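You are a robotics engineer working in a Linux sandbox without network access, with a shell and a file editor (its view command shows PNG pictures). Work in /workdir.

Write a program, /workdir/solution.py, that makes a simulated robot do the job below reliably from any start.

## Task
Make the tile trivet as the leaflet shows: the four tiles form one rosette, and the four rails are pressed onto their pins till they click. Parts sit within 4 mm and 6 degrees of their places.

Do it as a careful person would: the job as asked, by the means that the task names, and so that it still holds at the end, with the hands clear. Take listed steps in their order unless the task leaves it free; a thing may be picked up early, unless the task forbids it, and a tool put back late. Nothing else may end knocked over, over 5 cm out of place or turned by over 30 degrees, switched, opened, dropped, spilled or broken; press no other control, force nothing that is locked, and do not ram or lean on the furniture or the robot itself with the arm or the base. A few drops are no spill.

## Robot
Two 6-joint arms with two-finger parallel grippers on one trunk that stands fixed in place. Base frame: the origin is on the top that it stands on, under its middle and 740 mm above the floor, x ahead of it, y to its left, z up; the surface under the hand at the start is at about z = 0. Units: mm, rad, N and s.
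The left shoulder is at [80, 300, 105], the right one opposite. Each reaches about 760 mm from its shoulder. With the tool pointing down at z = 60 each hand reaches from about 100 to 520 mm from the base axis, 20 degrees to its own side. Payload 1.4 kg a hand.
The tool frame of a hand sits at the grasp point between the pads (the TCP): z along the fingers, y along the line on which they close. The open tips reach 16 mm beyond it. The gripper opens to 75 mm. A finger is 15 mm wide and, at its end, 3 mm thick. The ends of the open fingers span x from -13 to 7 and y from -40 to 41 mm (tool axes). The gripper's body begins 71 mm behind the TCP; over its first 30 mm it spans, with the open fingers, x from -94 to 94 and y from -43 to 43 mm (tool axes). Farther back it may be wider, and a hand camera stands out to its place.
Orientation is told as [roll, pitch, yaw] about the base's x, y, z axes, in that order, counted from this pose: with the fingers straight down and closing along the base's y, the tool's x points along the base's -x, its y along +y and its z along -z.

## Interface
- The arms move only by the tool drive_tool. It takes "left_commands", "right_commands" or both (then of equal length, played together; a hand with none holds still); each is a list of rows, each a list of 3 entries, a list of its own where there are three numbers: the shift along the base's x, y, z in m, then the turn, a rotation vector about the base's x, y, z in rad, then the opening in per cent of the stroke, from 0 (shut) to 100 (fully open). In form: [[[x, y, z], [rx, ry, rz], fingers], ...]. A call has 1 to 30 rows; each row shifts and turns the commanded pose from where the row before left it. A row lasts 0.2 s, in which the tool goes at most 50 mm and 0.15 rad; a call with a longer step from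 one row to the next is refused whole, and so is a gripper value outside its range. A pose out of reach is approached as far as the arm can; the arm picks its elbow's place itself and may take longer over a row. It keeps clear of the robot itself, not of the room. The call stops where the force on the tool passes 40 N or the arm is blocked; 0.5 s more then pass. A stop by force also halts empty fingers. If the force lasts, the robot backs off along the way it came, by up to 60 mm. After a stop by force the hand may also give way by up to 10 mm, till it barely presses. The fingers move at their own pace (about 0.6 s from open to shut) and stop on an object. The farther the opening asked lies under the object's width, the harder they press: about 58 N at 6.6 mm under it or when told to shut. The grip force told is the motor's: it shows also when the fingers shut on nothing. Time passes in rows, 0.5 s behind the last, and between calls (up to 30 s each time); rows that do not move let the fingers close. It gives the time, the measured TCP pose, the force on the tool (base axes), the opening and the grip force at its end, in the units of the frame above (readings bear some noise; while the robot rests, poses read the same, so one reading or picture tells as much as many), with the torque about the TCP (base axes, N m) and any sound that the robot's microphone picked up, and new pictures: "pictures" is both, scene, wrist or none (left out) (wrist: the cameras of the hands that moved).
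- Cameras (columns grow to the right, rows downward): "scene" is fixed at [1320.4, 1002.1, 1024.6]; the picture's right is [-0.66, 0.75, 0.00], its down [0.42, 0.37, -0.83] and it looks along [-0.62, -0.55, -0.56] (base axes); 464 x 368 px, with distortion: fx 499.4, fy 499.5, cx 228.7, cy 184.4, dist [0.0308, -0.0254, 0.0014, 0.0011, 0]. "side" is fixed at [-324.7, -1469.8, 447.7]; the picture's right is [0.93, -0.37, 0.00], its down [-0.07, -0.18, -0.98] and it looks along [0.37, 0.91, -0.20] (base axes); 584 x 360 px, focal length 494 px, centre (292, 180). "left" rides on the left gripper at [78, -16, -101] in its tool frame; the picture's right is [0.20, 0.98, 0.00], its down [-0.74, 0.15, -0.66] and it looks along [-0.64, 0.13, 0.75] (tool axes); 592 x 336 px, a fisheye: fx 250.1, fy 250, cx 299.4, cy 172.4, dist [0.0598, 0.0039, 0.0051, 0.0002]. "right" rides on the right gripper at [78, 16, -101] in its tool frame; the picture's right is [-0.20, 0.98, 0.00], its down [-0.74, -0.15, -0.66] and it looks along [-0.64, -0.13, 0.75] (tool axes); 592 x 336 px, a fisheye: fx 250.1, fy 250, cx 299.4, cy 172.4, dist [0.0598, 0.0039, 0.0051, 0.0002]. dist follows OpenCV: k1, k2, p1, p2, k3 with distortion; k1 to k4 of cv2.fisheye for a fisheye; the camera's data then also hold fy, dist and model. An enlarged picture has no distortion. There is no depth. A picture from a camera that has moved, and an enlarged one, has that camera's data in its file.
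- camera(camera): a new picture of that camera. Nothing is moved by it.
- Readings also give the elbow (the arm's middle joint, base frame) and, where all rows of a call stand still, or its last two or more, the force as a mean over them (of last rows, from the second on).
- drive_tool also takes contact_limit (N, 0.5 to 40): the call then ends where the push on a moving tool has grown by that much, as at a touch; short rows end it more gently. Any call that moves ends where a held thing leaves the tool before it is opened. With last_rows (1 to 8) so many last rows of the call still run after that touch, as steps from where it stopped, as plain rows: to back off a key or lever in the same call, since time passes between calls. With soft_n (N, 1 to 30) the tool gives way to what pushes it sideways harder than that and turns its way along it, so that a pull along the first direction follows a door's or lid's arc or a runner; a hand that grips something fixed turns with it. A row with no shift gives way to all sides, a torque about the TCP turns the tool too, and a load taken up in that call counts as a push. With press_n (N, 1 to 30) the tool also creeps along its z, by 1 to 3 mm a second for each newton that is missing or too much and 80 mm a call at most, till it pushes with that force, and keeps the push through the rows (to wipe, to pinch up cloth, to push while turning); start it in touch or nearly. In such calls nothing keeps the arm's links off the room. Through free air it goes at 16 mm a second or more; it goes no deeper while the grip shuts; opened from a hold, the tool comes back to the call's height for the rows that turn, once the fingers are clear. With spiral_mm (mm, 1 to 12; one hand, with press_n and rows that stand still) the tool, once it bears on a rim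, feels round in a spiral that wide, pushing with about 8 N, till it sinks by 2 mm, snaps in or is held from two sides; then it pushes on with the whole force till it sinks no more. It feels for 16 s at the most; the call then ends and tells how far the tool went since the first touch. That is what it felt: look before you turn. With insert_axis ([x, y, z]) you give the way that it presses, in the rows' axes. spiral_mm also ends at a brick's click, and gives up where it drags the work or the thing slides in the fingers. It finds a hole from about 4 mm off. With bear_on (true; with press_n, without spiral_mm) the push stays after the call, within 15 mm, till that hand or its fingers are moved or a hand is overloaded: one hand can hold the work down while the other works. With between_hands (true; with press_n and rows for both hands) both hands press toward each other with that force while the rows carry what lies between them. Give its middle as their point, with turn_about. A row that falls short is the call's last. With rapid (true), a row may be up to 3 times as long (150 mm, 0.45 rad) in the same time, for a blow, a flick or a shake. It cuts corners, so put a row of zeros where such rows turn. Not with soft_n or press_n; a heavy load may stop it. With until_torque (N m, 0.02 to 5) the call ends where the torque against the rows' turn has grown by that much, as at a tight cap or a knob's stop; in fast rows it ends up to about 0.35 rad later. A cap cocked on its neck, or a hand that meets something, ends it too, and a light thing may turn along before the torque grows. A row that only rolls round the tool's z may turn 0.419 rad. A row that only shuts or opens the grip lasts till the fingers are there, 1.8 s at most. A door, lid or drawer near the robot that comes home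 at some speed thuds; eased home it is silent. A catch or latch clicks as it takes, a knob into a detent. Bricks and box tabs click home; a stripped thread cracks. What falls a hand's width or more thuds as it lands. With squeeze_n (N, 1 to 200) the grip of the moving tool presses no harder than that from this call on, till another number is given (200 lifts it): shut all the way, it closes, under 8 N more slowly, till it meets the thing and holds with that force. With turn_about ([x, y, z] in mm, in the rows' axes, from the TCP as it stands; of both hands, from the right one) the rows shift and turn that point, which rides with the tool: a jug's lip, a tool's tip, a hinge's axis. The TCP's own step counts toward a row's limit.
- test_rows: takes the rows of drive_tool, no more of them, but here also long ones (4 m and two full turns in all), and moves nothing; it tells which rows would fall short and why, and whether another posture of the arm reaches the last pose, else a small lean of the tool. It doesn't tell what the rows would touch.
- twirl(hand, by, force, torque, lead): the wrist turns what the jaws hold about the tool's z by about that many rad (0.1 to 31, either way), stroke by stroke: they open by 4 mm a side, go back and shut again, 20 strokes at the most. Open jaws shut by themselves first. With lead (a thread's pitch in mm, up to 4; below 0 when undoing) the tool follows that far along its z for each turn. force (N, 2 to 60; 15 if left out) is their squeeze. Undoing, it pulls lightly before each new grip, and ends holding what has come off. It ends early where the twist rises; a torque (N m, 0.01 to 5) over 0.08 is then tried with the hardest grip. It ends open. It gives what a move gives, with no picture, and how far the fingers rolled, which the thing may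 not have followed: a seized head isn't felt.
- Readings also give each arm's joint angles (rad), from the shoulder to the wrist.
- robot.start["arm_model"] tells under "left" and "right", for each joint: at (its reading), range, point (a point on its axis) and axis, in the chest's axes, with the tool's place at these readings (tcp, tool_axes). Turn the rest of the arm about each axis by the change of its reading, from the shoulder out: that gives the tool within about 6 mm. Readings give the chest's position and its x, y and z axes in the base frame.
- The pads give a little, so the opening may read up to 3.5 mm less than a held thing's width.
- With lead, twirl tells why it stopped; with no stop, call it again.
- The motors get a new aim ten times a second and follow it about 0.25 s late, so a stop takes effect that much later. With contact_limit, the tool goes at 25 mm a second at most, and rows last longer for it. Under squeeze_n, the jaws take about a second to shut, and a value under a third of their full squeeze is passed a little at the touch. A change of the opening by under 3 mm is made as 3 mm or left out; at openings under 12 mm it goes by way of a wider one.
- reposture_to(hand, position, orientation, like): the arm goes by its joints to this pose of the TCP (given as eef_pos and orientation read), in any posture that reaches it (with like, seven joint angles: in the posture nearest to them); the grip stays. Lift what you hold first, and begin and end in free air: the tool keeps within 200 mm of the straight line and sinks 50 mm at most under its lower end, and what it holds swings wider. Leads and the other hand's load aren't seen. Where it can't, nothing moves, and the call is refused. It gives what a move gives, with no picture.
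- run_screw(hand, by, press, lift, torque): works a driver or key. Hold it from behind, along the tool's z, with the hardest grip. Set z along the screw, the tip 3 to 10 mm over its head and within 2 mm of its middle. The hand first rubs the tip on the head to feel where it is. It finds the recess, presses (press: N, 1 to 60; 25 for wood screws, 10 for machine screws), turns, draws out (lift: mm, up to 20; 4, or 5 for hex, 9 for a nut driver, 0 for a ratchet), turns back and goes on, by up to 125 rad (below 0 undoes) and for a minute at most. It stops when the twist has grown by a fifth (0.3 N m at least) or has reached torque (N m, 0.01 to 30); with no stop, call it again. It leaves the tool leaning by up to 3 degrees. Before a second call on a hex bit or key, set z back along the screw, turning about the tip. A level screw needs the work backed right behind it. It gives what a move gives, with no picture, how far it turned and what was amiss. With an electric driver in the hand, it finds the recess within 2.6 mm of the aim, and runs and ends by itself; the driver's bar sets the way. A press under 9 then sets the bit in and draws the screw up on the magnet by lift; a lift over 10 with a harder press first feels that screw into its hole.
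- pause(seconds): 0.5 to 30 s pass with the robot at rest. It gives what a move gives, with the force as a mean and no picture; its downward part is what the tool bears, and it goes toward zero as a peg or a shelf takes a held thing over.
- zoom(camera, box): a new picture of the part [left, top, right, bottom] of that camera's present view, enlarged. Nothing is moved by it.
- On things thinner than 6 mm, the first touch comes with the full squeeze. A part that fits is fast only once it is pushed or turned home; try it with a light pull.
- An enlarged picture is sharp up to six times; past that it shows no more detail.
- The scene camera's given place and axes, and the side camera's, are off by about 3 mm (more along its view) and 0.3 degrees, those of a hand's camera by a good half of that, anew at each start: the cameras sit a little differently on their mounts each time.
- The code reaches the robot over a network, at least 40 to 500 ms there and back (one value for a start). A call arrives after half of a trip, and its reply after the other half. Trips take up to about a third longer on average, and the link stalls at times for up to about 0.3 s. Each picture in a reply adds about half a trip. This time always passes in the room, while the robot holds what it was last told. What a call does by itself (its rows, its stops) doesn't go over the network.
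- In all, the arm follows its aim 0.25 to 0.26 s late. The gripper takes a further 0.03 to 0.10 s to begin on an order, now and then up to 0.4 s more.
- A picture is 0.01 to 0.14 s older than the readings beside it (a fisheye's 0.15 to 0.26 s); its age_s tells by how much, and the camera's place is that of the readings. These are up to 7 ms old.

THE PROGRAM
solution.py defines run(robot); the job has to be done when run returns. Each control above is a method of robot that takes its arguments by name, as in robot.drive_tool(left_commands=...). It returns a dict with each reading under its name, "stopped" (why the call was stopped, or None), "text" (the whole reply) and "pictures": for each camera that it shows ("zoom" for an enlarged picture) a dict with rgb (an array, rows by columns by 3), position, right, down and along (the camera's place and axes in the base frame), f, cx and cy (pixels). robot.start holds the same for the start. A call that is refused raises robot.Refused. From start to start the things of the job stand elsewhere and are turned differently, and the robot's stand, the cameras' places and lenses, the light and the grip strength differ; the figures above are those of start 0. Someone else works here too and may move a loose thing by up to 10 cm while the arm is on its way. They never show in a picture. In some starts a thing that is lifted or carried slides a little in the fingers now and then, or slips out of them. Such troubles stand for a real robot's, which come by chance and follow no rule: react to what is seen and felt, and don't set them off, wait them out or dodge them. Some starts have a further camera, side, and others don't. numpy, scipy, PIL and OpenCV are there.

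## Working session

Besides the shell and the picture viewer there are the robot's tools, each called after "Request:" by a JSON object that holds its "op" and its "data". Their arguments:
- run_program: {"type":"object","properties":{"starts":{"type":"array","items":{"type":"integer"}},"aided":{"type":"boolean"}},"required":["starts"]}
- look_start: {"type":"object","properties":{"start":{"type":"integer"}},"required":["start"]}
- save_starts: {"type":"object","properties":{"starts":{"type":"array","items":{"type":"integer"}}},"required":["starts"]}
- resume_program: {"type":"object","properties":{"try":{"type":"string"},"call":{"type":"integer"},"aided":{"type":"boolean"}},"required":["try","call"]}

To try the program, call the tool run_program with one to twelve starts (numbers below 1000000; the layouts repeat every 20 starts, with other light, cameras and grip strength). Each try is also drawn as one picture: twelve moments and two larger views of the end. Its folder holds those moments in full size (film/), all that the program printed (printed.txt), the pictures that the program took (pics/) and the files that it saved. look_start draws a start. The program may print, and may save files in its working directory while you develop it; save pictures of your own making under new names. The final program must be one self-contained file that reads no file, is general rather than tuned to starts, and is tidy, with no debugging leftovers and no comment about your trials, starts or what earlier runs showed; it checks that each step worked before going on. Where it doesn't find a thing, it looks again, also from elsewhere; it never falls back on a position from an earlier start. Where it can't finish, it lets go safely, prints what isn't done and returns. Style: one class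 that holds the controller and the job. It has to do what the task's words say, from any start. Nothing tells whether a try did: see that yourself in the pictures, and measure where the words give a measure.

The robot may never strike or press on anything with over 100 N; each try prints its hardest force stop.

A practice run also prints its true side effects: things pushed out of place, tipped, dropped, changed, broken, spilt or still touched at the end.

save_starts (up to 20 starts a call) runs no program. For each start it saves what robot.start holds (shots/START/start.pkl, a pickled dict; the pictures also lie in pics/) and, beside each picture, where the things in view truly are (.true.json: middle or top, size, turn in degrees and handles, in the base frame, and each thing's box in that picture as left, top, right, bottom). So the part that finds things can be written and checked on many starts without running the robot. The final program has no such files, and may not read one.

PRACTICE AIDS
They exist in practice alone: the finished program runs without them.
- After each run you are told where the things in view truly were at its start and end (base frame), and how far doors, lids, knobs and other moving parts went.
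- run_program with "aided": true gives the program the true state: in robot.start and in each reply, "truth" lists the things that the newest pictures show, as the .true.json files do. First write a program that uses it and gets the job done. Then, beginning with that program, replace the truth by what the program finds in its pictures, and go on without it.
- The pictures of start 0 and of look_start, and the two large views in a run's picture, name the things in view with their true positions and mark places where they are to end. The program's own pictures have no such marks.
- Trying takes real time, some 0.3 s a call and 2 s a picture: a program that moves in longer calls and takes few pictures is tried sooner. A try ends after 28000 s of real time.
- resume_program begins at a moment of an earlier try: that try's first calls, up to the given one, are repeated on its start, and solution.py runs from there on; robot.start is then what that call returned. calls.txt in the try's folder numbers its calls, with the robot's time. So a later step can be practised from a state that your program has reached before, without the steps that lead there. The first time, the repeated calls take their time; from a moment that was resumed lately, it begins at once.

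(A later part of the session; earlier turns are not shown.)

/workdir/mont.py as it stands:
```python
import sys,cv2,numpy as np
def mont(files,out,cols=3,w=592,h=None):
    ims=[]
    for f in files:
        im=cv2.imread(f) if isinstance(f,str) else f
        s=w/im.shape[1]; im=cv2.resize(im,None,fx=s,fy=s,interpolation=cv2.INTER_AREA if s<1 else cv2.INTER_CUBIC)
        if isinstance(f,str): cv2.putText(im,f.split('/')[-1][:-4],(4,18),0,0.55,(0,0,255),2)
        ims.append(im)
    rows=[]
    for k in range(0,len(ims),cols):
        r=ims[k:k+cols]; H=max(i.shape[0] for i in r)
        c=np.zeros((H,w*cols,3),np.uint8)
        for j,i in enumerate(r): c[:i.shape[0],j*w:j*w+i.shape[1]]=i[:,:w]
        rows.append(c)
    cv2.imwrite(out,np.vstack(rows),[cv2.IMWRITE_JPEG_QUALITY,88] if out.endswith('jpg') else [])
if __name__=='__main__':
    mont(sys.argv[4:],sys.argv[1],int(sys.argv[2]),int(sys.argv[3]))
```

```bash
cd /workdir && cat src/50_motion.py
```

```text
# ---------------------------------------------------------------- the job

# Where each hand looks from: azimuth, radius, height, lean and roll (see station).
SURVEY = [(45, 250, 160, 5), (5, 230, 160, 5), (-35, 250, 160, 5), (-55, 330, 150, 10), (-28, 380, 140, 12), (12, 370, 140, 12)]
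SEARCH = [(15, 400, 130, 8, 80), (-20, 400, 130, 8, -80), (-50, 400, 130, 8, 80), (-60, 270, 150, 0, -80),
          (-15, 240, 150, 0, 80), (40, 300, 150, 0, -80)]
PARK = (45, 270, 150)


class TrivetJob:
    """The controller and the job. A step that goes wrong raises RuntimeError and is begun anew after a look round."""

    def __init__(self, robot):
        self.robot, self.reading = robot, robot.start
        self.arms = [make_arm(robot.start, hand) for hand in HANDS]
        self.base, self.fitted, self.loose, self.fixtures, self.marks = None, [], [], [], []
        self.clicks = 0

    def things(self):
        pins = [thing(PIN, flat(x, y, 11)) for x, y in PINS]
        return self.loose + self.fixtures + carried(self.base, [thing(BASE, np.eye(4))] + pins + self.fitted)

    # ------------------------------------------------------------ moving

    def joints(self, arm):
        return inverse(arm, read_pose(self.reading, arm.hand))

    def tool(self, arm):
        return correction(arm, self.joints(arm)) @ read_pose(self.reading, arm.hand)

    def gap(self, arm):
        return self.reading[arm.hand + "_finger_gap"]

    def send(self, arm, rows, **options):
        for first in range(0, len(rows), 30):
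            commands = [[list(row[:3] / 1000), list(row[3:]), arm.opening] for row in rows[first:first + 30]]
            self.reading = self.robot.drive_tool(**{arm.hand + "_commands": commands}, **options)
            self.clicks += "snap" in self.reading["text"]
            if self.reading["stopped"]:
                break
        if arm.held and abs(self.gap(arm) + 1.5 - width_of(arm.held.shape, inv(arm.held.pose))) > 4:
            part, arm.held = arm.held, None
            raise RuntimeError("the %s isn't between the fingers as it should be" % part.shape.name)
        return not self.reading["stopped"]

    def drive(self, arm, path, stride=40.0):
        """Lead the tool through the poses; False if something stopped it.

        Joints that go far are sent a little ahead against their friction. A small lag behind the last goal is mostly
        chance, so only a part of it is made up."""
        last = self.joints(arm)
        rows, aim = [], forward(arm, last + arm.lead + 0.4 * np.clip(arm.goal - last, -2 * STICTION, 2 * STICTION)) @ arm.tool
        for arm.goal in (posture(arm, T) for T in path):
            arm.lead = np.where(np.abs(arm.goal - last) > 6 * STICTION, np.sign(arm.goal - last) * STICTION, arm.lead)
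            T = forward(arm, arm.goal + arm.lead) @ arm.tool
            step = np.r_[T[:3, 3] - aim[:3, 3], rotvec(T[:3, :3] @ aim[:3, :3].T)]
            count = int(max(norm(step[:3]) / stride, norm(step[3:]) / 0.14)) + 1
            rows, aim, last = rows + [step / count] * count, T, arm.goal
        return self.send(arm, rows)

    def miss(self, arm, goal, lever=40):
        """How far the tool is off a pose, with its turn counted at the end of a lever."""
        return norm(twist(inv(self.tool(arm)) @ goal) * [1, 1, 1, lever, lever, lever])

    def reach(self, arm, goal, tolerance=1.5, tries=3, stride=12.0):
        """Go straight to a pose and make up for what the soft joints leave of the way; gives what is still missing."""
        for _ in range(tries):
            if not self.drive(arm, [goal], stride) or self.miss(arm, goal) < tolerance:
                break
        return self.miss(arm, goal)

    def travel(self, arm, goal):
        """Up, across and down to the goal, with the other hand out of the way."""
        for other in self.arms:
            if other is not arm and not other.parked and arm.parked:
                self.park(other)
        arm.parked = False
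        for _ in range(3):
            if self.tool(arm)[2, 3] < TRAVEL_HEIGHT - 32:
                self.reach(arm, raised(self.tool(arm), 25), 8)
            first, last = overhead(arm, self.tool(arm)), overhead(arm, goal)
            self.drive(arm, [first] + sweep(arm, first, last, self.fixtures) + [goal])
            if self.miss(arm, goal, 100) < 15:
                return
        raise RuntimeError("the %s hand doesn't get where it is sent" % arm.hand)

    def park(self, arm):
        self.travel(arm, station(arm, *PARK))
        arm.parked = True

    def set_gap(self, arm, gap):
        arm.opening = float(np.clip(gap / STROKE * 100, 0, 100))
        self.send(arm, [np.zeros(6)])

    # ------------------------------------------------------------ seeing

    def view(self, arm, box):
        return make_view(arm, self.reading, self.robot.zoom(camera=arm.hand, box=box)["pictures"]["zoom"])

    def measure_mount(self, arm):
        """Find the camera's place on the gripper from how it sees the open fingertips."""
        self.set_gap(arm, STROKE)
        view = self.view(arm, FINGER_BOX)
        view.free[:] = 1
        tool = camera_pose(view) @ inv(arm.mount)
        found = fit(view, fingertip_edges(self.gap(arm)), tool, (3, 3, 3, 1e-4, 1e-4, 1e-4), 7)
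        if found.score > 0.5:
            arm.mount = inv(found.to_camera)

    def survey(self, stations):
        """Look over the table with both hands, and find the base, the loose parts and what else stands there."""
        views = []
        for arm in self.arms:
            for spot in stations:
                self.travel(arm, station(arm, *spot))
                if arm.opening:
                    self.set_gap(arm, 0)
                views.append(self.view(arm, WIDE_BOX))
            self.park(arm)
        sights = sorted(filter(None, (find_base(view, self.fitted) for view in views)), key=lambda f: -f.score * f.seen)
        if not sights:
            raise RuntimeError("the base isn't in sight")
        base = landmark([f for f in sights if apart(BASE, like(f.pose, sights[0].pose), sights[0].pose) < 70], level=True)
        calibrate(self.arms, self.marks + [base])
        wanted = [shape for shape, _ in STEPS[len(self.fitted):]]
        found = candidates(views, [shape for shape in (TILE, LONG, SHORT) if any(shape is other for other in wanted)])
        self.marks += [base] + [landmark(group) for group in clusters(found)]
        calibrate(self.arms, self.marks)
        self.base = agreed(base, camera_pose)[0]
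        if not self.fitted:
            self.base = self.base if self.base[:2, 1] @ (self.base[:2, 3] - self.arms[0].points[0][:2]) > 0 else self.base @ HALF_TURN
        plate = thing(BASE, self.base)
        self.fixtures = find_boards(views, plate) + find_leaflet(views)
        found = list(rated(found, views))
        self.loose = [thing(part.shape, squared(part.shape, agreed(landmark([part] + [f for f in found if f.score > 0.7 and alike(part, f, 15)]), camera_pose)[0]))
                      for part in select(found, wanted, [plate] + carried(self.base, self.fitted), 1.25)]

    def inspect(self, arm, part):
        """Measure a loose part from just above it."""
        view = self.view(arm, WORK_BOX)
        spread = (6, 6, 4, 0.08 if part.shape is TILE else 0.02, 0.08, 0.08)
        found = max((fit(view, part.shape.lone, pose(p=shift) @ part.pose, spread, 8) for shift in NEARBY), key=lambda f: f.score)
        if found.score < 0.6 or found.seen < 0.35:
            raise RuntimeError("the %s isn't where it was" % part.shape.name)
        part.pose = squared(part.shape, found.pose)

    def measure_hold(self, arm, view):
        """Measure how the part sits between the fingers."""
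        tool, held = camera_pose(view) @ inv(arm.mount), centred(arm.held.pose)
        turn, middle = pose(held[:3, :3]), tool @ pose(p=held[:3, 3])
        edges, best = moved_edges(arm.held.shape.edges, turn), None
        for shift, pitch in product((0, 8, -8), (0, 0.15, -0.15)):
            found = fit(view, edges, middle @ pose(rot(pitch * Y), shift * X), (4, 0.6, 3, 0.012, 0.08, 0.012), 6)
            best = found if best is None or found.score > best.score + 0.03 else best
            if best.score > 0.8:
                break
        if best.score < 0.5:
            raise RuntimeError("the %s has slid in the fingers" % arm.held.shape.name)
        arm.held.pose = inv(tool) @ best.pose @ turn
        return thing(arm.held.shape, best.pose @ turn)

    def watch(self, arm, placed=()):
        """Measure the base, and the part in the hand, in one picture. Placed are parts on the base that aren't fitted yet."""
        view = self.view(arm, WORK_BOX)
        held = [self.measure_hold(arm, view)] if arm.held else []
        found = fit_base(view, self.fitted, self.base, (6, 6, 4, 0.02, 0.02, 0.04), 8, held + carried(self.base, placed))
        if found.score < 0.6:
            found = find_base(view, self.fitted, held)
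            if not found:
                raise RuntimeError("the base isn't where it was")
        self.base = found.pose if self.fitted else like(found.pose, self.base)
        return view

    def measure(self, arm, part):
        """Measure a part that lies on the base; its pose counts from the base's."""
        view = self.watch(arm, [part])
        found = fit(view, part.shape.edges, self.base @ part.pose, (5, 5, 3, 0.03, 0.05, 0.08), 7, carried(self.base, self.fitted))
        if found.score < 0.55:
            raise RuntimeError("the %s isn't on its place" % part.shape.name)
        part.pose = inv(self.base) @ found.pose

    # ------------------------------------------------------------ planning

    def direct(self, part, place, things):
        """The best way to take a part straight to its place."""
        if on_side(part):
            return Record(cost=UNREACHABLE)
        if part.shape is TILE:
            return best_move(takes(self.arms, part, flat(0, 0, 0, yaw_of(place)), things), [self.base @ LANDING @ place], things)
        goals = [self.base @ raised(place, 8) @ turn for turn in (np.eye(4), HALF_TURN)]
        return best_move(takes(self.arms, part, np.eye(4), things), goals, things)

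    def detour(self, part, place, things):
        """The best way to a spot from which the part can go straight to its place, in another grip or the other hand."""
        things = [other for other in things if other is not part]
        lies = [ON_SIDE] if on_side(part) else [np.eye(4)] + [flat(0, 0, 0, np.pi / 2)] * (part.shape is TILE)
        tipped = turn_about(X, -part.shape.half, np.radians(40)) if on_side(part) else np.eye(4)
        moves = sorted((move for lie in lies for move in takes(self.arms, part, lie, things)), key=lambda move: move.cost)[:24]
        options = []
        for spot, turn in product(free_spots(self.arms, part.shape, things)[:300] if moves else [], (np.eye(4), HALF_TURN)):
            move = best_move(moves, [spot @ turn @ tipped], things)
            if move.cost < UNREACHABLE:
                move.rest = spot @ turn
                move.cost += DETOUR_COST + min(self.direct(thing(part.shape, move.rest), place, things).cost, 60)
                options.append(move)
                if move.cost < DETOUR_COST + moves[0].cost + 0.15 * len(options):
                    break
        return min(options, key=lambda move: move.cost, default=Record(cost=UNREACHABLE))

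    def plan(self, shape, place):
        """Choose the part for this place, with the later places in mind, and the way to move it."""
        things, parts = self.things(), [part for part in self.loose if part.shape is shape]
        if not parts:
            raise RuntimeError("no %s is in sight" % shape.name)
        places = [place] + [later for other, later in STEPS[len(self.fitted) + 1:] if other is shape]
        moves = [[self.direct(part, goal, things) for goal in places] for part in parts]
        costs = np.array([[min(move.cost, 2 * DETOUR_COST) for move in row] for row in moves])
        rows, columns = linear_sum_assignment(costs - UNREACHABLE * (np.arange(len(places)) == 0))
        row = rows[columns == 0][0]
        move = moves[row][0]
        if move.cost > DETOUR_COST + 2:
            move = min(move, self.detour(parts[row], place, things), key=lambda option: option.cost)
        if move.cost >= UNREACHABLE:
            raise RuntimeError("the %s is out of reach" % shape.name)
        return move

    # ------------------------------------------------------------ handling

    def pick(self, arm, part, grip):
        self.travel(arm, part.pose @ backed(grip, HOVER))
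        self.set_gap(arm, width_of(part.shape, grip) + 14)
        for _ in range(3):
            self.inspect(arm, part)
            if self.miss(arm, part.pose @ backed(grip, HOVER)) < 9:
                break
            self.reach(arm, part.pose @ backed(grip, HOVER), 4)
        self.reach(arm, part.pose @ backed(grip, 12), 2.5, 2)
        if self.reach(arm, part.pose @ grip, 1.5, 4, 5) > 4:
            raise RuntimeError("the fingers don't get down beside the %s" % part.shape.name)
        arm.held, arm.origin = thing(part.shape, centred(inv(self.tool(arm)) @ part.pose)), part.pose
        self.loose = [other for other in self.loose if other is not part]
        self.set_gap(arm, 0)
        self.drive(arm, [part.pose @ backed(grip, 20)], 10)

    def release(self, arm, extra):
        """Open the fingers by so much and draw them back; gives where the part was let go."""
        part, grip = thing(arm.held.shape, self.tool(arm) @ arm.held.pose), inv(arm.held.pose)
        arm.held = None
        self.set_gap(arm, width_of(part.shape, grip) + extra)
        self.reach(arm, part.pose @ backed(grip, 26), 7, 3, 9)
        return part

    def set_down(self, arm, goal):
        self.travel(arm, raised(goal, 20) @ inv(arm.held.pose))
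        self.reach(arm, goal @ inv(arm.held.pose), 2.0, 2, 6)
        return self.release(arm, 8)

    def held_pose(self, arm):
        """Where the held part is, counted from the base."""
        return inv(self.base) @ self.tool(arm) @ arm.held.pose

    def bring(self, arm, place, tolerance=1.5, tries=1, stride=3.0):
        """Move the held part to a pose counted from the base."""
        return self.reach(arm, self.base @ place @ inv(arm.held.pose), tolerance, tries, stride)

    def align(self, arm, place, tolerance, tries=8):
        """Bring the held part over a pose on the base, as the hand's camera sees both, and to about that height."""
        corners = arm.held.shape.corners * 0.8
        for attempt in range(tries):
            self.watch(arm)
            miss = apply(self.held_pose(arm), corners) - apply(place, corners)
            if norm(miss[:, :2], axis=1).max() < tolerance * (1 + 0.08 * attempt) and np.abs(miss[:, 2]).max() < 3:
                return
            if np.abs(miss[:, :2]).max() > 20:
                self.travel(arm, self.base @ raised(place, 14) @ inv(arm.held.pose))
            else:
                self.bring(arm, place, tolerance, 2, 5.0)

    def lay_tile(self, arm, place):
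        """Set the tile down with room for the fingers, and slide it against its neighbour on one side."""
        self.align(arm, pose(p=(3.5, 0, 19)) @ LANDING @ place, 2.0)
        self.bring(arm, pose(p=(3, 0, 2.5)) @ LANDING @ place, 2.0, 2, 4.0)
        self.watch(arm)
        if self.held_pose(arm)[2, 3] > place[2, 3] + 6:
            raise RuntimeError("the tile doesn't get down to the plate")
        self.bring(arm, pose(p=(-1, 0, 0.5)) @ LANDING @ place, 1.2, 2)
        return self.release(arm, 4)

    def hang_rail(self, arm, place):
        """Lower the rail onto its pins."""
        holes = [(x, 0, 0) for x in np.array([-1, 1]) * arm.held.shape.holes]
        for _ in range(6):
            self.align(arm, raised(place, 14), 0.9)
            for height in (10, 4.5):
                self.bring(arm, raised(place, height), stride=2.0)
            self.bring(arm, pose(p=(0, 0, place[2, 3] + 4 - self.held_pose(arm)[2, 3])) @ self.held_pose(arm))
            self.watch(arm)
            miss = apply(self.held_pose(arm), holes) - apply(place, holes)
            if miss[:, 2].max() < 8.3 and np.abs(miss[:, :2]).max() < 2:
                return self.release(arm, 5)
            self.bring(arm, raised(self.held_pose(arm), 10), 3, 3)
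        raise RuntimeError("the %s doesn't go onto its pins" % arm.held.shape.name)

    def hover(self, arm, spot, height):
        """Bring shut fingertips over a spot on the base, flat across its y; gives the arm and its pose on the spot."""
        points, things = np.vstack([finger_points(0, 0.5), BODY]), self.fixtures + self.loose
        options = [(cost + strain(other, self.base @ spot @ grip, points, things) + 4 * (other is not arm)
                    + self.miss(other, self.base @ spot @ grip, 100) / 300, other, grip)
                   for other in self.arms for grip, cost in grips(Record(half=np.zeros(3)), np.eye(4), [0], 0)]
        cost, arm, grip = min(options, key=lambda option: option[0])
        if cost >= UNREACHABLE:
            raise RuntimeError("the base is out of reach")
        goal = self.base @ raised(spot, height) @ grip
        if self.miss(arm, goal, 100) < 70:
            self.drive(arm, [goal], 20)
        else:
            self.travel(arm, goal)
        if arm.opening:
            self.set_gap(arm, 0)
        return arm, grip

    def press_rail(self, arm, rail, place):
        """Press the rail home with the fingertips, in the middle and if need be by each pin."""
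        before = self.clicks
        for along in np.array([0, 0.8, -0.8]) * rail.shape.holes:
            spot = place @ flat(along, 0, rail.shape.half[2])
            start = self.tool(arm)
            arm, grip = self.hover(arm, spot, 20)
            if self.miss(arm, start) > 60:
                self.watch(arm, [rail])
            self.reach(arm, self.base @ raised(spot, 3) @ grip, 2.5, 2, 6)
            for force in (18, 30, 30):
                if self.clicks == before:
                    self.send(arm, [np.zeros(6)] * 7, press_n=force, insert_axis=[0, 0, -1])
            self.reach(arm, self.base @ raised(spot, 24) @ grip, 6, 4)
            if self.clicks > before:
                return
        raise RuntimeError("the %s doesn't click" % rail.shape.name)

    def push_tile(self, arm, tile, place):
        """Push the tile into the corner, along and across in turn, till it sits tight."""
        for attempt in range(6):
            slack = slack_of(tile, place)
            if attempt and slack.max() < 1.1 + 0.1 * attempt:
                return
            axis = int(slack[1] > min(slack[0], 1.1))
            aside = tile.pose[0, 3] - place[0, 3] if axis else -13 * np.sign(place[1, 3])
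            end = flat(*place[:3, 3], 0 if axis else np.pi / 2) @ flat(aside, -TILE.half[1] - 3.7, -1)
            arm, grip = self.hover(arm, end @ flat(0, -slack[axis] - 4), 24)
            self.measure(arm, tile)
            start = end @ flat(0, -slack_of(tile, place)[axis] - 4)
            if self.miss(arm, self.base @ raised(start, 24) @ grip) > 20:
                continue
            self.reach(arm, self.base @ raised(start, 11) @ grip, 2.0, 2)
            self.reach(arm, self.base @ start @ grip, 2.0, 2, 5)
            self.reach(arm, self.base @ end @ flat(0, 1.5) @ grip, 1.5, 3, 4)
            self.drive(arm, [self.base @ end @ flat(0, -3, height) @ grip for height in (0, 26)], 12)
            tile.pose[axis, 3] = place[axis, 3]
            self.measure(arm, tile)
        raise RuntimeError("the tile doesn't go into its place")

    # ------------------------------------------------------------ the steps

    def fetch(self, shape, place):
        """Put a part roughly in its place; gives the arm that did it and the part."""
        for _ in range(3):
            move = self.plan(shape, place)
            arm = move.arm
            self.pick(arm, move.part, move.grip)
            if hasattr(move, "rest"):
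                self.set_down(arm, move.goal)
                self.loose.append(thing(shape, move.rest))
                continue
            place = place if shape is TILE else like(place, inv(self.base) @ move.goal)
            self.travel(arm, self.base @ raised(LANDING @ place if shape is TILE else place, 27) @ inv(arm.held.pose))
            part = self.lay_tile(arm, place) if shape is TILE else self.hang_rail(arm, place)
            return arm, thing(shape, inv(self.base) @ part.pose)
        raise RuntimeError("the %s can't be brought to its place" % shape.name)

    def fit_part(self, shape, place):
        for part in self.loose:
            lying = thing(part.shape, inv(self.base) @ part.pose)
            if alike(lying, thing(shape, pose(p=(3, -5, 0)) @ place if shape is TILE else place), 11 if shape is TILE else 6):
                arm, self.loose = self.arms[0], [other for other in self.loose if other is not part]
                break
        else:
            arm, lying = self.fetch(shape, place)
        if shape is TILE:
            self.push_tile(arm, lying, place)
        else:
            self.press_rail(arm, lying, place)
        self.fitted.append(lying if shape is TILE else thing(shape, place))

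    def let_go(self):
        """Put back what a hand holds, and take both hands away."""
        for arm in self.arms:
            if arm.held:
                self.set_down(arm, raised(arm.origin, 1))
            elif self.gap(arm) > 3 and not arm.opening:
                self.set_gap(arm, self.gap(arm) + 8)
        for arm in self.arms:
            if not arm.parked:
                self.park(arm)

    def run(self):
        for arm in self.arms:
            self.park(arm)
            self.measure_mount(arm)
        setbacks, lost = 0, True
        while len(self.fitted) < len(STEPS) and setbacks < 12:
            try:
                if lost:
                    self.let_go()
                    self.survey(SURVEY)
                    lost = False
                self.fit_part(*STEPS[len(self.fitted)])
            except RuntimeError as trouble:
                print("Looking again:", trouble)
                setbacks, lost = setbacks + 1, True
        self.let_go()


def run(robot):
    TrivetJob(robot).run()
```

```bash
cd /workdir && cat dev.py && cat solution.py && cat build.sh && ls runs/017_start21 runs/017_start26 && ls runs/017_start21/o | wc -l
```

```text
"""Logging harness for practice runs."""
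import sys,os,pickle,time,traceback,copy
sys.path.insert(0,'/workdir')
import trivet
from trivet import *
np.set_printoptions(precision=2,suppress=True,linewidth=190)
_fit=trivet.fit
CUR={'fits':None}
def fit_(view,edges,guess,spread,slack,others=()):
    r=_fit(view,edges,guess,spread,slack,others)
    if CUR['fits'] is not None and hasattr(r,'pixels'): CUR['fits'].append((id(edges) if len(edges)<1 else (len(edges)>330,tuple(spread)),r))
    return r
trivet.fit=fit_
def draw(v,fits):
    im=cv2.cvtColor(v.rgb.astype(np.uint8),cv2.COLOR_RGB2BGR)
    for f in fits:
        if not len(f.pixels): continue
        for p,m in zip(f.pixels,f.met):
            cv2.circle(im,tuple(np.round(p*16).astype(int)),14,(0,int(255*m),int(255*(1-m))),-1,cv2.LINE_AA,4)
    for k,f in enumerate(fits): cv2.putText(im,'%.2f/%.2f'%(f.score,f.seen),(5,585-20*k),0,0.6,(255,0,255),2)
    return im
def tw(T): d=twist(T); return np.r_[d[:3],np.degrees(d[3:])]
class Proxy:
    def __init__(s,robot): s.robot=robot; s.start=robot.start; s.calls=0; s.pics=0; s.truth=robot.start.get('truth')
    def __getattr__(s,name):
        f=getattr(s.robot,name)
        def g(**k):
            s.calls+=1; r=f(**k)
            if name=='zoom': s.pics+=1; s.truth=r.get('truth')
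            t=r.get('text','')
            if r.get('stopped') or 'reach' in t or r.get('heard'): print('   !! call',s.calls,name,'stopped:',r.get('stopped'),'| sound:',r.get('heard'),'|',[l for l in t.split('\n') if 'reach' in l or 'short' in l][:1] if 'reach' in t else '')
            return r
        return g
class Dev(TrivetJob):
    save=True
    def __init__(s,robot):
        super().__init__(Proxy(robot)); s.last=None; s.n=0; os.makedirs('o',exist_ok=True); s.depth=0
    def flush(s):
        if s.last is not None:
            v,tag,state=s.last; best={}
            for k,f in CUR['fits'] or []:
                if k not in best or f.score>best[k].score: best[k]=f
            im=draw(v,list(best.values())); cv2.putText(im,'%d %s'%(s.n,tag),(5,20),0,0.7,(0,0,255),2)
            cv2.imwrite('o/%03d.jpg'%s.n,im,[cv2.IMWRITE_JPEG_QUALITY,85])
            if s.save: pickle.dump(state,open('o/%03d.pkl'%s.n,'wb'))
            s.scores=' '.join('%.2f/%.2f'%(f.score,f.seen) for f in best.values())
        s.last=None; CUR['fits']=None
    def view(s,arm,box):
        s.flush(); v=super().view(arm,box); s.n+=1
        tag='>'.join(f.name for f in traceback.extract_stack()[-7:-1] if 'trivet' in f.filename)[-45:]
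        pk=lambda L:[(x.shape.name,x.pose) for x in L]
        a=copy.copy(arm); a.held=pk([arm.held])[0] if arm.held else None
        w=copy.copy(v); w.arm=a; w.rgb=cv2.imencode('.jpg',v.rgb.astype(np.uint8),[cv2.IMWRITE_JPEG_QUALITY,97,cv2.IMWRITE_JPEG_SAMPLING_FACTOR,cv2.IMWRITE_JPEG_SAMPLING_FACTOR_444])[1]; w.free=np.packbits(v.free>.5)
        s.last=(v,tag,pickle.loads(pickle.dumps(dict(view=w,tag=tag,base=s.base,fitted=pk(s.fitted),loose=pk(s.loose),truth=s.robot.truth,call=s.robot.calls))))
        CUR['fits']=[] if box==WORK_BOX else None
        return v
    def say(s,*a): print('%3d/%3d'%(s.robot.calls,s.n),*a,flush=True)
    def survey(s,*a):
        try: super().survey(*a)
        finally:
            if s.base is not None: s.say('survey base',s.base[:2,3],np.degrees(yaw_of(s.base)).round(1),'loose',[(x.shape.name[0],x.pose[:3,3].round().astype(int).tolist()) for x in s.loose],'fixtures',len(s.fixtures))
    def plan(s,*a):
        s.checkpoint(); m=super().plan(*a); s.say('PLAN step',len(s.fitted),m.part.shape.name,m.part.pose[:3,3],m.arm.hand,'cost %.1f'%m.cost,'lean %.0f'%np.degrees(np.arccos(np.abs(m.grip[:3,2]).max())),'via %s'%m.rest[:3,3] if hasattr(m,'rest') else ''); return m
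    def checkpoint(s):
        pk=lambda L:[(x.shape.name,x.shape.half,x.pose) for x in L]
        if not any(a.held for a in s.arms): pickle.dump(dict(arms=s.arms,base=s.base,fitted=pk(s.fitted),loose=pk(s.loose),fixtures=pk(s.fixtures)),open('state%d.pkl'%s.robot.calls,'wb'))
    def inspect(s,arm,part):
        T=part.pose
        try: super().inspect(arm,part)
        finally: s.flush(); s.say('inspect',tw(inv(T)@part.pose),s.scores)
    def pick(s,arm,part,grip):
        super().pick(arm,part,grip); s.flush(); s.say('picked gap',s.gap(arm),'hold',tw(grip@arm.held.pose))
    def watch(s,arm,*a,**k):
        B=s.base; H=arm.held.pose if arm.held else None
        try: return super().watch(arm,*a,**k)
        finally:
            if H is not None:
                s.flush(); T=inv(s.base)@s.tool(arm)@arm.held.pose; P=STEPS[len(s.fitted)][1]; P=P if arm.held.shape is TILE else like(P,T)
                s.say('watch dbase',tw(inv(B)@s.base)[[0,1,2,5]],'dhold',tw(inv(H)@arm.held.pose),'off',T[:3,3]-P[:3,3],tw(T@inv(P))[3:],s.scores)
    def measure(s,arm,part):
        B=s.base
        try: return super().measure(arm,part)
        finally:
            s.flush(); T=part.pose; P=STEPS[min(len(s.fitted),7)][1]; P=P if part.shape is TILE else like(P,T)
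            s.say('measure dbase',tw(inv(B)@s.base)[[0,1,2,5]],'off',T[:3,3]-P[:3,3],tw(T@inv(P))[3:],'slack',slack_of(part,P) if part.shape is TILE else '',s.scores)
def restore(robot,path,cls=Dev):
    st=pickle.load(open(path,'rb')); j=cls.__new__(cls)
    SH={'base':BASE,'tile':TILE,'long rail':LONG,'short rail':SHORT,'leaflet':LEAFLET}
    un=lambda L:[thing(SH.get(a) or BOARDS[int(h[0]>110)],p) for a,h,p in L]
    j.robot=Proxy(robot); j.reading=robot.start; j.arms=st['arms']; j.base=st['base']; j.marks=[]; j.clicks=0
    j.fitted,j.loose,j.fixtures=un(st['fitted']),un(st['loose']),un(st['fixtures']); j.last=None; j.n=0; os.makedirs('o',exist_ok=True)
    if 'left_eef_pos' not in j.reading: j.reading=robot.pause(seconds=.5)
    return j
def go(j,f=None):
    t0=time.time(); out=sys.stdout; sys.stdout=open('log.txt','w',buffering=1)
    try: (f or j.run)()
    except Exception: traceback.print_exc(file=sys.stdout)
    j.flush(); sys.stdout.close(); sys.stdout=out
    print(''.join(l[:130] for l in open('log.txt') if l.startswith(('Looking','Not','Trace','The')) or 'Error' in l),'real time %.0f s, %d pictures, fitted %d'%(time.time()-t0,j.n,len(j.fitted)))
import sys; sys.path.insert(0,'/workdir')
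from dev import *
def run(robot): go(Dev(robot))
#!/bin/sh
cd /workdir && cat src/*.py > trivet.py && python3 -m pyflakes trivet.py 2>/dev/null; python3 -c "import trivet"
runs/017_start21:
calls.txt
film
film.png
log.txt
o
pics
printed.txt
solution.py
state120.pkl
state153.pkl
state181.pkl
state210.pkl
state239.pkl
state34.pkl
state61.pkl
state88.pkl

runs/017_start26:
calls.txt
film
film.png
log.txt
o
pics
printed.txt
solution.py
state124.pkl
state138.pkl
state176.pkl
state225.pkl
state265.pkl
state303.pkl
state333.pkl
state34.pkl
state367.pkl
state60.pkl
state91.pkl
118
```

```bash
cd /workdir && cut -c1-190 runs/017_start21/log.txt | head -220
```

```text
 34/ 14 survey base [294.81  55.49] -163.9 loose [('t', [406, 256, 13]), ('t', [462, 415, 13]), ('t', [238, 296, 15]), ('t', [273, 390, 16]), ('s', [297, -192, 18]), ('l', [348, -219, 16]), 
 34/ 14 PLAN step 0 long rail [ 347.76 -219.29   16.45] right cost 0.0 lean 0 
 37/ 15 inspect [ 0.62  1.6   0.98  0.   -0.24  0.34] 0.84/1.00
 45/ 15 picked gap 20.9 hold [ 1.07  0.    0.67 -0.   -0.32  0.  ]
 47/ 16 watch dbase [ 2.9  -0.28  0.22  0.25] dhold [-0.91 -0.    0.46 -0.33  0.23 -0.15] off [-0.2  -0.59 27.06] [ 0.06  0.5  -0.62] 0.88/0.70 0.88/0.47
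 49/ 17 watch dbase [0.22 0.22 0.03 0.09] dhold [-0.02 -0.02  0.02  0.02 -0.04  0.03] off [ 0.65 -0.02 14.1 ] [ 0.23  0.12 -0.41] 0.87/0.70 0.86/0.44
 53/ 18 watch dbase [-0.08 -0.19  1.57 -0.02] dhold [-0.07  0.03  0.15 -0.13  0.18 -0.03] off [ 0.05 -0.22  1.56] [ 0.39 -0.25  0.05] 0.90/0.70 0.87/0.38
   !! call 59 drive_tool stopped: None | sound: snap | 
 61/ 18 PLAN step 1 short rail [ 218.95 -258.96   17.72] right cost 2.0 lean 8 
 64/ 19 inspect [-1.96  0.25  0.49  0.    0.07  0.05] 0.89/1.00
 68/ 19 picked gap 20.9 hold [-0.46  0.    0.3  -0.   -0.12 -0.  ]
 70/ 20 watch dbase [ 0.27 -0.55 -1.08  0.01] dhold [ 0.23 -0.13  1.46  0.19  0.2  -0.22] off [ 0.48  1.52 30.52] [ 0.17  0.32 -0.64] 0.88/0.76 0.90/0.59
 72/ 21 watch dbase [ 0.05  0.31 -0.03 -0.02] dhold [ 0.04 -0.02  0.2   0.01  0.29  0.01] off [ 0.32  0.3  13.71] [ 0.02 -0.21 -0.28] 0.89/0.76 0.91/0.57
 76/ 22 watch dbase [-0.12  0.2   0.1  -0.06] dhold [-0.08  0.02 -0.01 -0.08 -0.6   0.05] off [0.52 0.19 1.87] [ 0.64  0.03 -0.02] 0.86/0.76 0.89/0.57
   !! call 84 drive_tool stopped: None | sound: snap | 
 88/ 22 PLAN step 2 tile [405.53 255.79  13.45] left cost 0.0 lean 0 
 92/ 23 inspect [ 0.35  0.96 -1.76  0.56 -0.53 -0.11] 0.97/1.00
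 97/ 23 picked gap 57.1 hold [ 0.    0.05 -0.29 -0.35  0.    0.  ]
 99/ 24 watch dbase [-3.15  0.79  0.73 -0.4 ] dhold [-0.44  1.54  0.67  0.17 -0.06  0.15] off [ -0.75 -10.84  36.03] [0.37 0.83 0.42] 0.97/0.97 0.83/0.58
102/ 25 watch dbase [ 0.41 -0.09 -0.23  0.01] dhold [-0.    0.01  0.    0.01  0.   -0.  ] off [  2.89 -10.42  17.68] [-0.36  0.16  0.29] 0.97/0.97 0.83/0.55
105/ 26 watch dbase [-0.37  0.56 -0.21  0.03] dhold [ 0.   -0.01  0.01  0.02  0.   -0.  ] off [ 3.67 -9.61  1.5 ] [0.16 0.03 0.08] 0.97/0.97 0.80/0.52
112/ 27 measure dbase [-0.66 -0.88 -0.37  0.06] off [-0.5  -7.62 -1.56] [-0.1  -0.12 -0.07] slack [-0.45  7.66] 0.83/0.79 0.97/1.00
120/ 28 measure dbase [ 0.44  0.03 -0.11 -0.18] off [-0.82 -0.04 -1.79] [-0.01 -0.06 -0.34] slack [-0.64  0.22] 0.79/0.79 0.97/1.00
120/ 28 PLAN step 3 tile [273.26 390.17  15.76] left cost 0.0 lean 0 
123/ 29 inspect [-1.76 -0.35 -1.04  0.52  0.62  0.13] 0.97/1.00
128/ 29 picked gap 57.1 hold [-0.47  0.   -0.66 -0.   -0.07  0.  ]
130/ 30 watch dbase [-0.01  0.4   0.54  0.  ] dhold [-0.44 -0.4   0.76 -0.06  0.2  -0.02] off [-2.77 -8.22 27.11] [-0.34  0.15 -0.08] 0.97/0.97 0.87/0.56
133/ 31 watch dbase [ 0.4   0.42  0.38 -0.09] dhold [ 0.03  0.    0.04  0.01 -0.   -0.01] off [  4.67 -10.36  15.29] [-0.36  0.03  0.29] 0.97/0.97 0.88/0.60
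135/ 32 watch dbase [-0.22 -0.53  0.13  0.06] dhold [ 0.    0.    0.    0.01 -0.01 -0.  ] off [ 4.35 -9.64 17.27] [-0.27  0.05 -0.05] 0.97/0.97 0.88/0.58
138/ 33 watch dbase [-1.15  0.08 -0.5   0.17] dhold [-0.    0.    0.02  0.02  0.06  0.02] off [ 4.68 -8.37  3.1 ] [ 0.13 -0.04 -0.09] 0.97/0.97 0.87/0.54
145/ 34 measure dbase [-0.11 -0.25  0.23 -0.09] off [ 0.21 -8.38 -1.55] [-0.1  -0.27 -0.14] slack [0.3  8.46] 0.82/0.68 0.97/1.00
153/ 35 measure dbase [-0.22 -0.57  0.35  0.09] off [ 0.44  0.11 -1.81] [-0.13 -0.17 -0.07] slack [ 0.49 -0.06] 0.81/0.61 0.97/1.00
153/ 35 PLAN step 4 tile [462.4  415.33  12.62] left cost 0.5 lean 8 
156/ 36 inspect [ 1.41  1.15 -1.82  0.28 -0.2   0.02] 0.97/1.00
160/ 36 picked gap 57.1 hold [ 0.77  0.   -0.04 -0.   -0.12  0.  ]
162/ 37 watch dbase [ 0.93  0.96 -0.7  -0.2 ] dhold [ 0.63  0.14  0.24 -0.05  0.34  0.14] off [ -0.27 -10.84  30.4 ] [ 0.56 -0.48  0.33] 0.98/0.99 0.79/0.60
165/ 38 watch dbase [-1.07 -0.07  0.17  0.23] dhold [-0.    0.    0.    0.01  0.01  0.  ] off [ 3.17 -9.9  17.97] [-0.06  0.39  0.03] 0.98/0.99 0.78/0.60
167/ 39 watch dbase [-0.15  0.2   0.09  0.16] dhold [ 0.01 -0.   -0.01  0.01 -0.01 -0.01] off [ 3.24 -8.47  1.34] [-0.21  0.16 -0.03] 0.98/0.99 0.77/0.62
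174/ 40 measure dbase [ 0.53 -1.07 -0.21 -0.19] off [-0.63 -9.17 -1.77] [0.   0.17 0.41] slack [-0.41  9.37] 0.73/0.65 0.97/1.00
181/ 41 measure dbase [ 0.62 -0.16 -0.24  0.05] off [-0.53  0.34 -1.86] [ 0.13 -0.16 -0.07] slack [-0.48 -0.3 ] 0.76/0.66 0.97/1.00
181/ 41 PLAN step 5 tile [238.39 296.38  14.87] left cost 0.2 lean 0 
184/ 42 inspect [-0.96 -1.76 -0.37 -1.61  1.23  0.28] 0.98/1.00
190/ 42 picked gap 57.1 hold [-0.   -0.19 -0.53 -0.08 -0.   -0.  ]
192/ 43 watch dbase [ 0.15  1.59  1.09 -0.32] dhold [ 0.19  0.36  1.2  -0.04  0.04 -0.14] off [ -1.11 -11.66  27.44] [-0.47  0.07  0.44] 0.97/1.00 0.84/0.64
194/ 44 watch dbase [ 0.6   0.27 -0.38 -0.  ] dhold [-0.01  0.07  0.08  0.1   0.01  0.01] off [  2.2  -10.44  19.85] [-0.27 -0.07 -0.46] 0.97/1.00 0.86/0.64
196/ 45 watch dbase [-0.13 -0.09  0.21  0.03] dhold [-0.    0.01  0.01  0.03  0.    0.01] off [ 2.52 -9.58 18.58] [-0.28 -0.28  0.03] 0.97/1.00 0.87/0.65
198/ 46 watch dbase [-0.62 -0.2  -0.28  0.08] dhold [-0.   -0.02  0.   -0.07 -0.02 -0.02] off [ 4.3  -8.51  3.17] [-0.08  0.02 -0.36] 0.97/1.00 0.85/0.59
205/ 47 measure dbase [-1.1  -0.76  0.32  0.16] off [ 0.58 -8.44 -2.05] [ 0.15 -0.11 -0.12] slack [0.65 8.51] 0.82/0.70 0.97/1.00
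210/ 48 measure dbase [ 1.07  0.14  0.11 -0.15] off [ 0.41 -0.7  -2.08] [ 0.32 -0.12 -0.14] slack [0.49 0.8 ] 0.83/0.70 0.97/1.00
210/ 48 PLAN step 6 short rail [ 296.71 -192.18   17.73] right cost 0.0 lean 0 
214/ 49 inspect [-0.04  0.72  1.25 -0.    0.7   0.03] 0.87/1.00
218/ 49 picked gap 21.0 hold [-0.12  0.    1.35  0.   -0.16 -0.  ]
220/ 50 watch dbase [ 4.4  -0.41  1.39  0.44] dhold [-0.19  0.13 -0.04 -0.08 -0.31 -0.14] off [-6.05 -1.78 27.9 ] [-0.96  1.66 -0.62] 0.91/0.79 0.84/0.70
223/ 51 watch dbase [ 1.35  0.53 -0.33  0.08] dhold [-0.21 -0.02  0.27 -0.09  0.08 -0.02] off [ 0.6   1.14 12.58] [ 0.13  0.09 -0.27] 0.90/0.79 0.82/0.65
226/ 52 watch dbase [-2.03  1.11  0.63 -0.25] dhold [ 0.12 -0.01 -0.14 -0.   -0.06  0.01] off [ 0.55 -0.69 12.9 ] [-0.02 -0.27 -0.02] 0.91/0.79 0.83/0.64
230/ 53 watch dbase [ 1.16 -1.15 -0.24  0.27] dhold [-0.54  0.15  0.86  0.04  0.58 -0.13] off [-0.51  0.65  4.94] [ 0.33 -0.17 -0.  ] 0.84/0.79 0.78/0.62
   !! call 237 drive_tool stopped: None | sound: snap | 
239/ 53 PLAN step 7 long rail [ 438.38 -137.34   15.18] right cost 1.9 lean 16 
242/ 54 inspect [-0.21  0.81  0.85 -0.   -0.    0.03] 0.87/0.98
246/ 54 picked gap 20.9 hold [-0.03  0.   -0.33 -0.    0.14 -0.  ]
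248/ 55 watch dbase [-2.11 -0.39 -1.71 -0.31] dhold [ 0.68  0.25  0.95  0.33 -0.1  -0.17] off [ 0.5  -0.74 33.61] [-0.01 -0.02 -0.  ] 0.89/0.74 0.72/0.66
251/ 56 watch dbase [ 0.81 -0.4   0.11  0.02] dhold [-0.07 -0.05  0.06  0.03  0.1  -0.09] off [ 1.1  -0.64 11.73] [ 0.36 -0.29 -0.14] 0.90/0.74 0.76/0.58
254/ 57 watch dbase [-1.21  1.42  0.75 -0.18] dhold [ 0.01  0.    0.01 -0.03 -0.02 -0.  ] off [ 0.91 -0.59 10.64] [ 0.13  0.03 -0.13] 0.87/0.74 0.76/0.58
257/ 58 watch dbase [ 0.22 -0.4  -0.02 -0.02] dhold [ 0.    0.01 -0.04  0.02  0.05 -0.02] off [ 0.33 -0.27 13.54] [ 0.09  0.02 -0.02] 0.87/0.74 0.76/0.59
261/ 59 watch dbase [ 0.32 -0.06 -0.17 -0.04] dhold [-0.02 -0.02  0.03  0.01  0.03 -0.05] off [-0.74  0.59  5.79] [-0.19 -0.22 -0.06] 0.90/0.74 0.75/0.57
   !! call 267 drive_tool stopped: None | sound: snap | 
```

View /workdir/runs/017_start21/film.png

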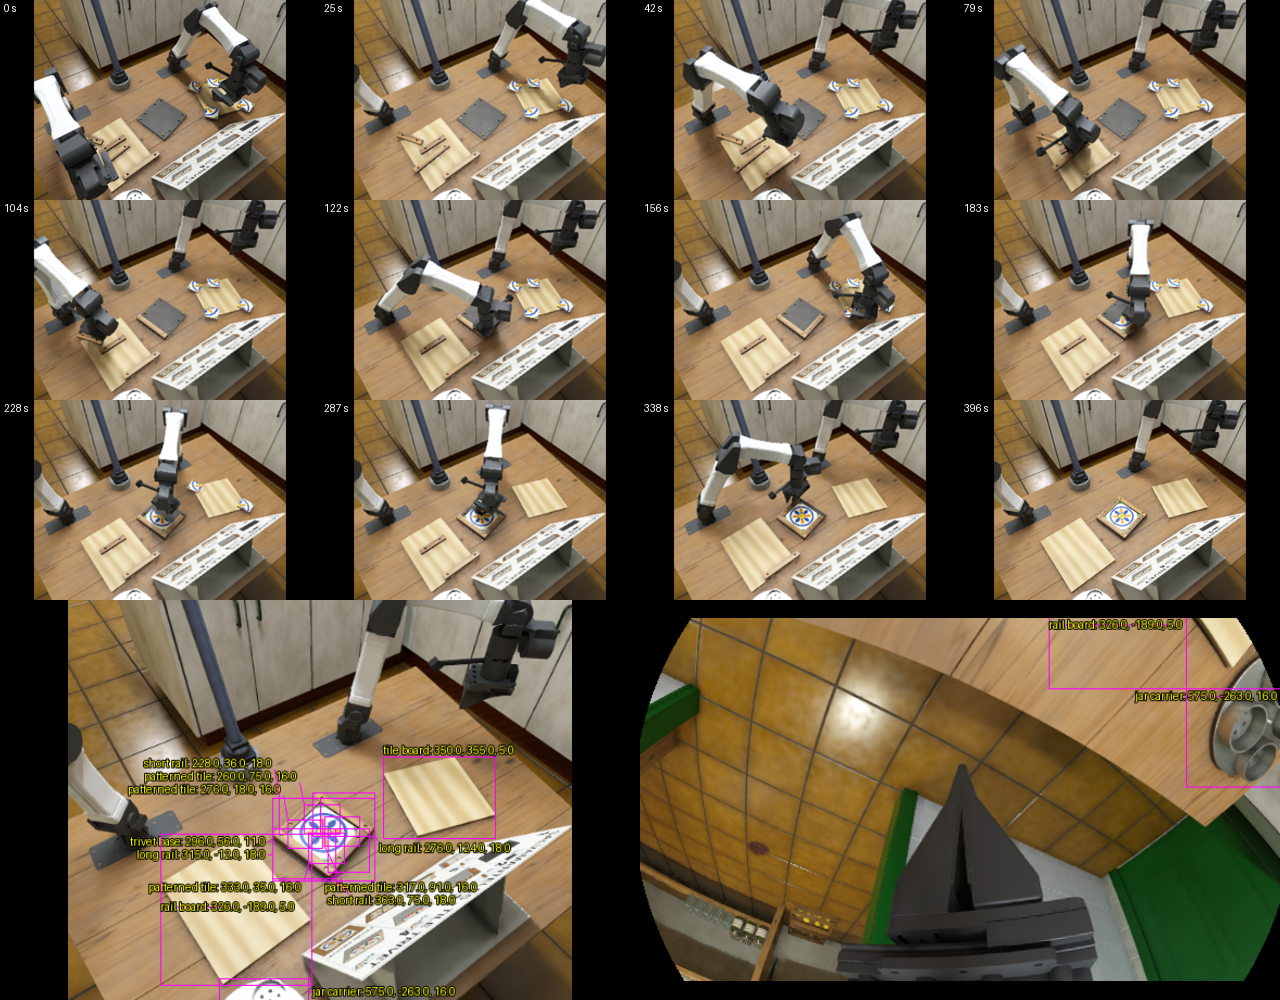

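```bash
cd /workdir && cat runs/017_start21/printed.txt | head -40; tail -5 runs/017_start21/calls.txt | cut -c1-200; python3 mont.py v/m1.jpg 3 1500 runs/017_start21/o/0{28,41,48,53,57,59}.jpg
```

```text
 real time 451 s, 59 pictures, fitted 8
268 386.1 s drive_tool
269 387.5 s drive_tool
270 388.5 s drive_tool
271 395.4 s drive_tool
272 396.4 s drive_tool
```

View /workdir/v/m1.jpg

```text
read_image /workdir/v/m1.jpg failed: ret.returncode=1, ret.stderr=b'convert: the picture is 4500x3000 pixels; each side may be at most 4096\n'
```

```bash
cd /workdir && cat mont.py; python3 mont.py v/m1.jpg 3 592 runs/017_start21/o/0{28,41,48,53,57,59}.jpg
```

```text
import sys,cv2,numpy as np
def mont(files,out,cols=3,w=592,h=None):
    ims=[]
    for f in files:
        im=cv2.imread(f) if isinstance(f,str) else f
        s=w/im.shape[1]; im=cv2.resize(im,None,fx=s,fy=s,interpolation=cv2.INTER_AREA if s<1 else cv2.INTER_CUBIC)
        if isinstance(f,str): cv2.putText(im,f.split('/')[-1][:-4],(4,18),0,0.55,(0,0,255),2)
        ims.append(im)
    rows=[]
    for k in range(0,len(ims),cols):
        r=ims[k:k+cols]; H=max(i.shape[0] for i in r)
        c=np.zeros((H,w*cols,3),np.uint8)
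        for j,i in enumerate(r): c[:i.shape[0],j*w:j*w+i.shape[1]]=i[:,:w]
        rows.append(c)
    cv2.imwrite(out,np.vstack(rows),[cv2.IMWRITE_JPEG_QUALITY,88] if out.endswith('jpg') else [])
if __name__=='__main__':
    mont(sys.argv[4:],sys.argv[1],int(sys.argv[2]),int(sys.argv[3]))
```

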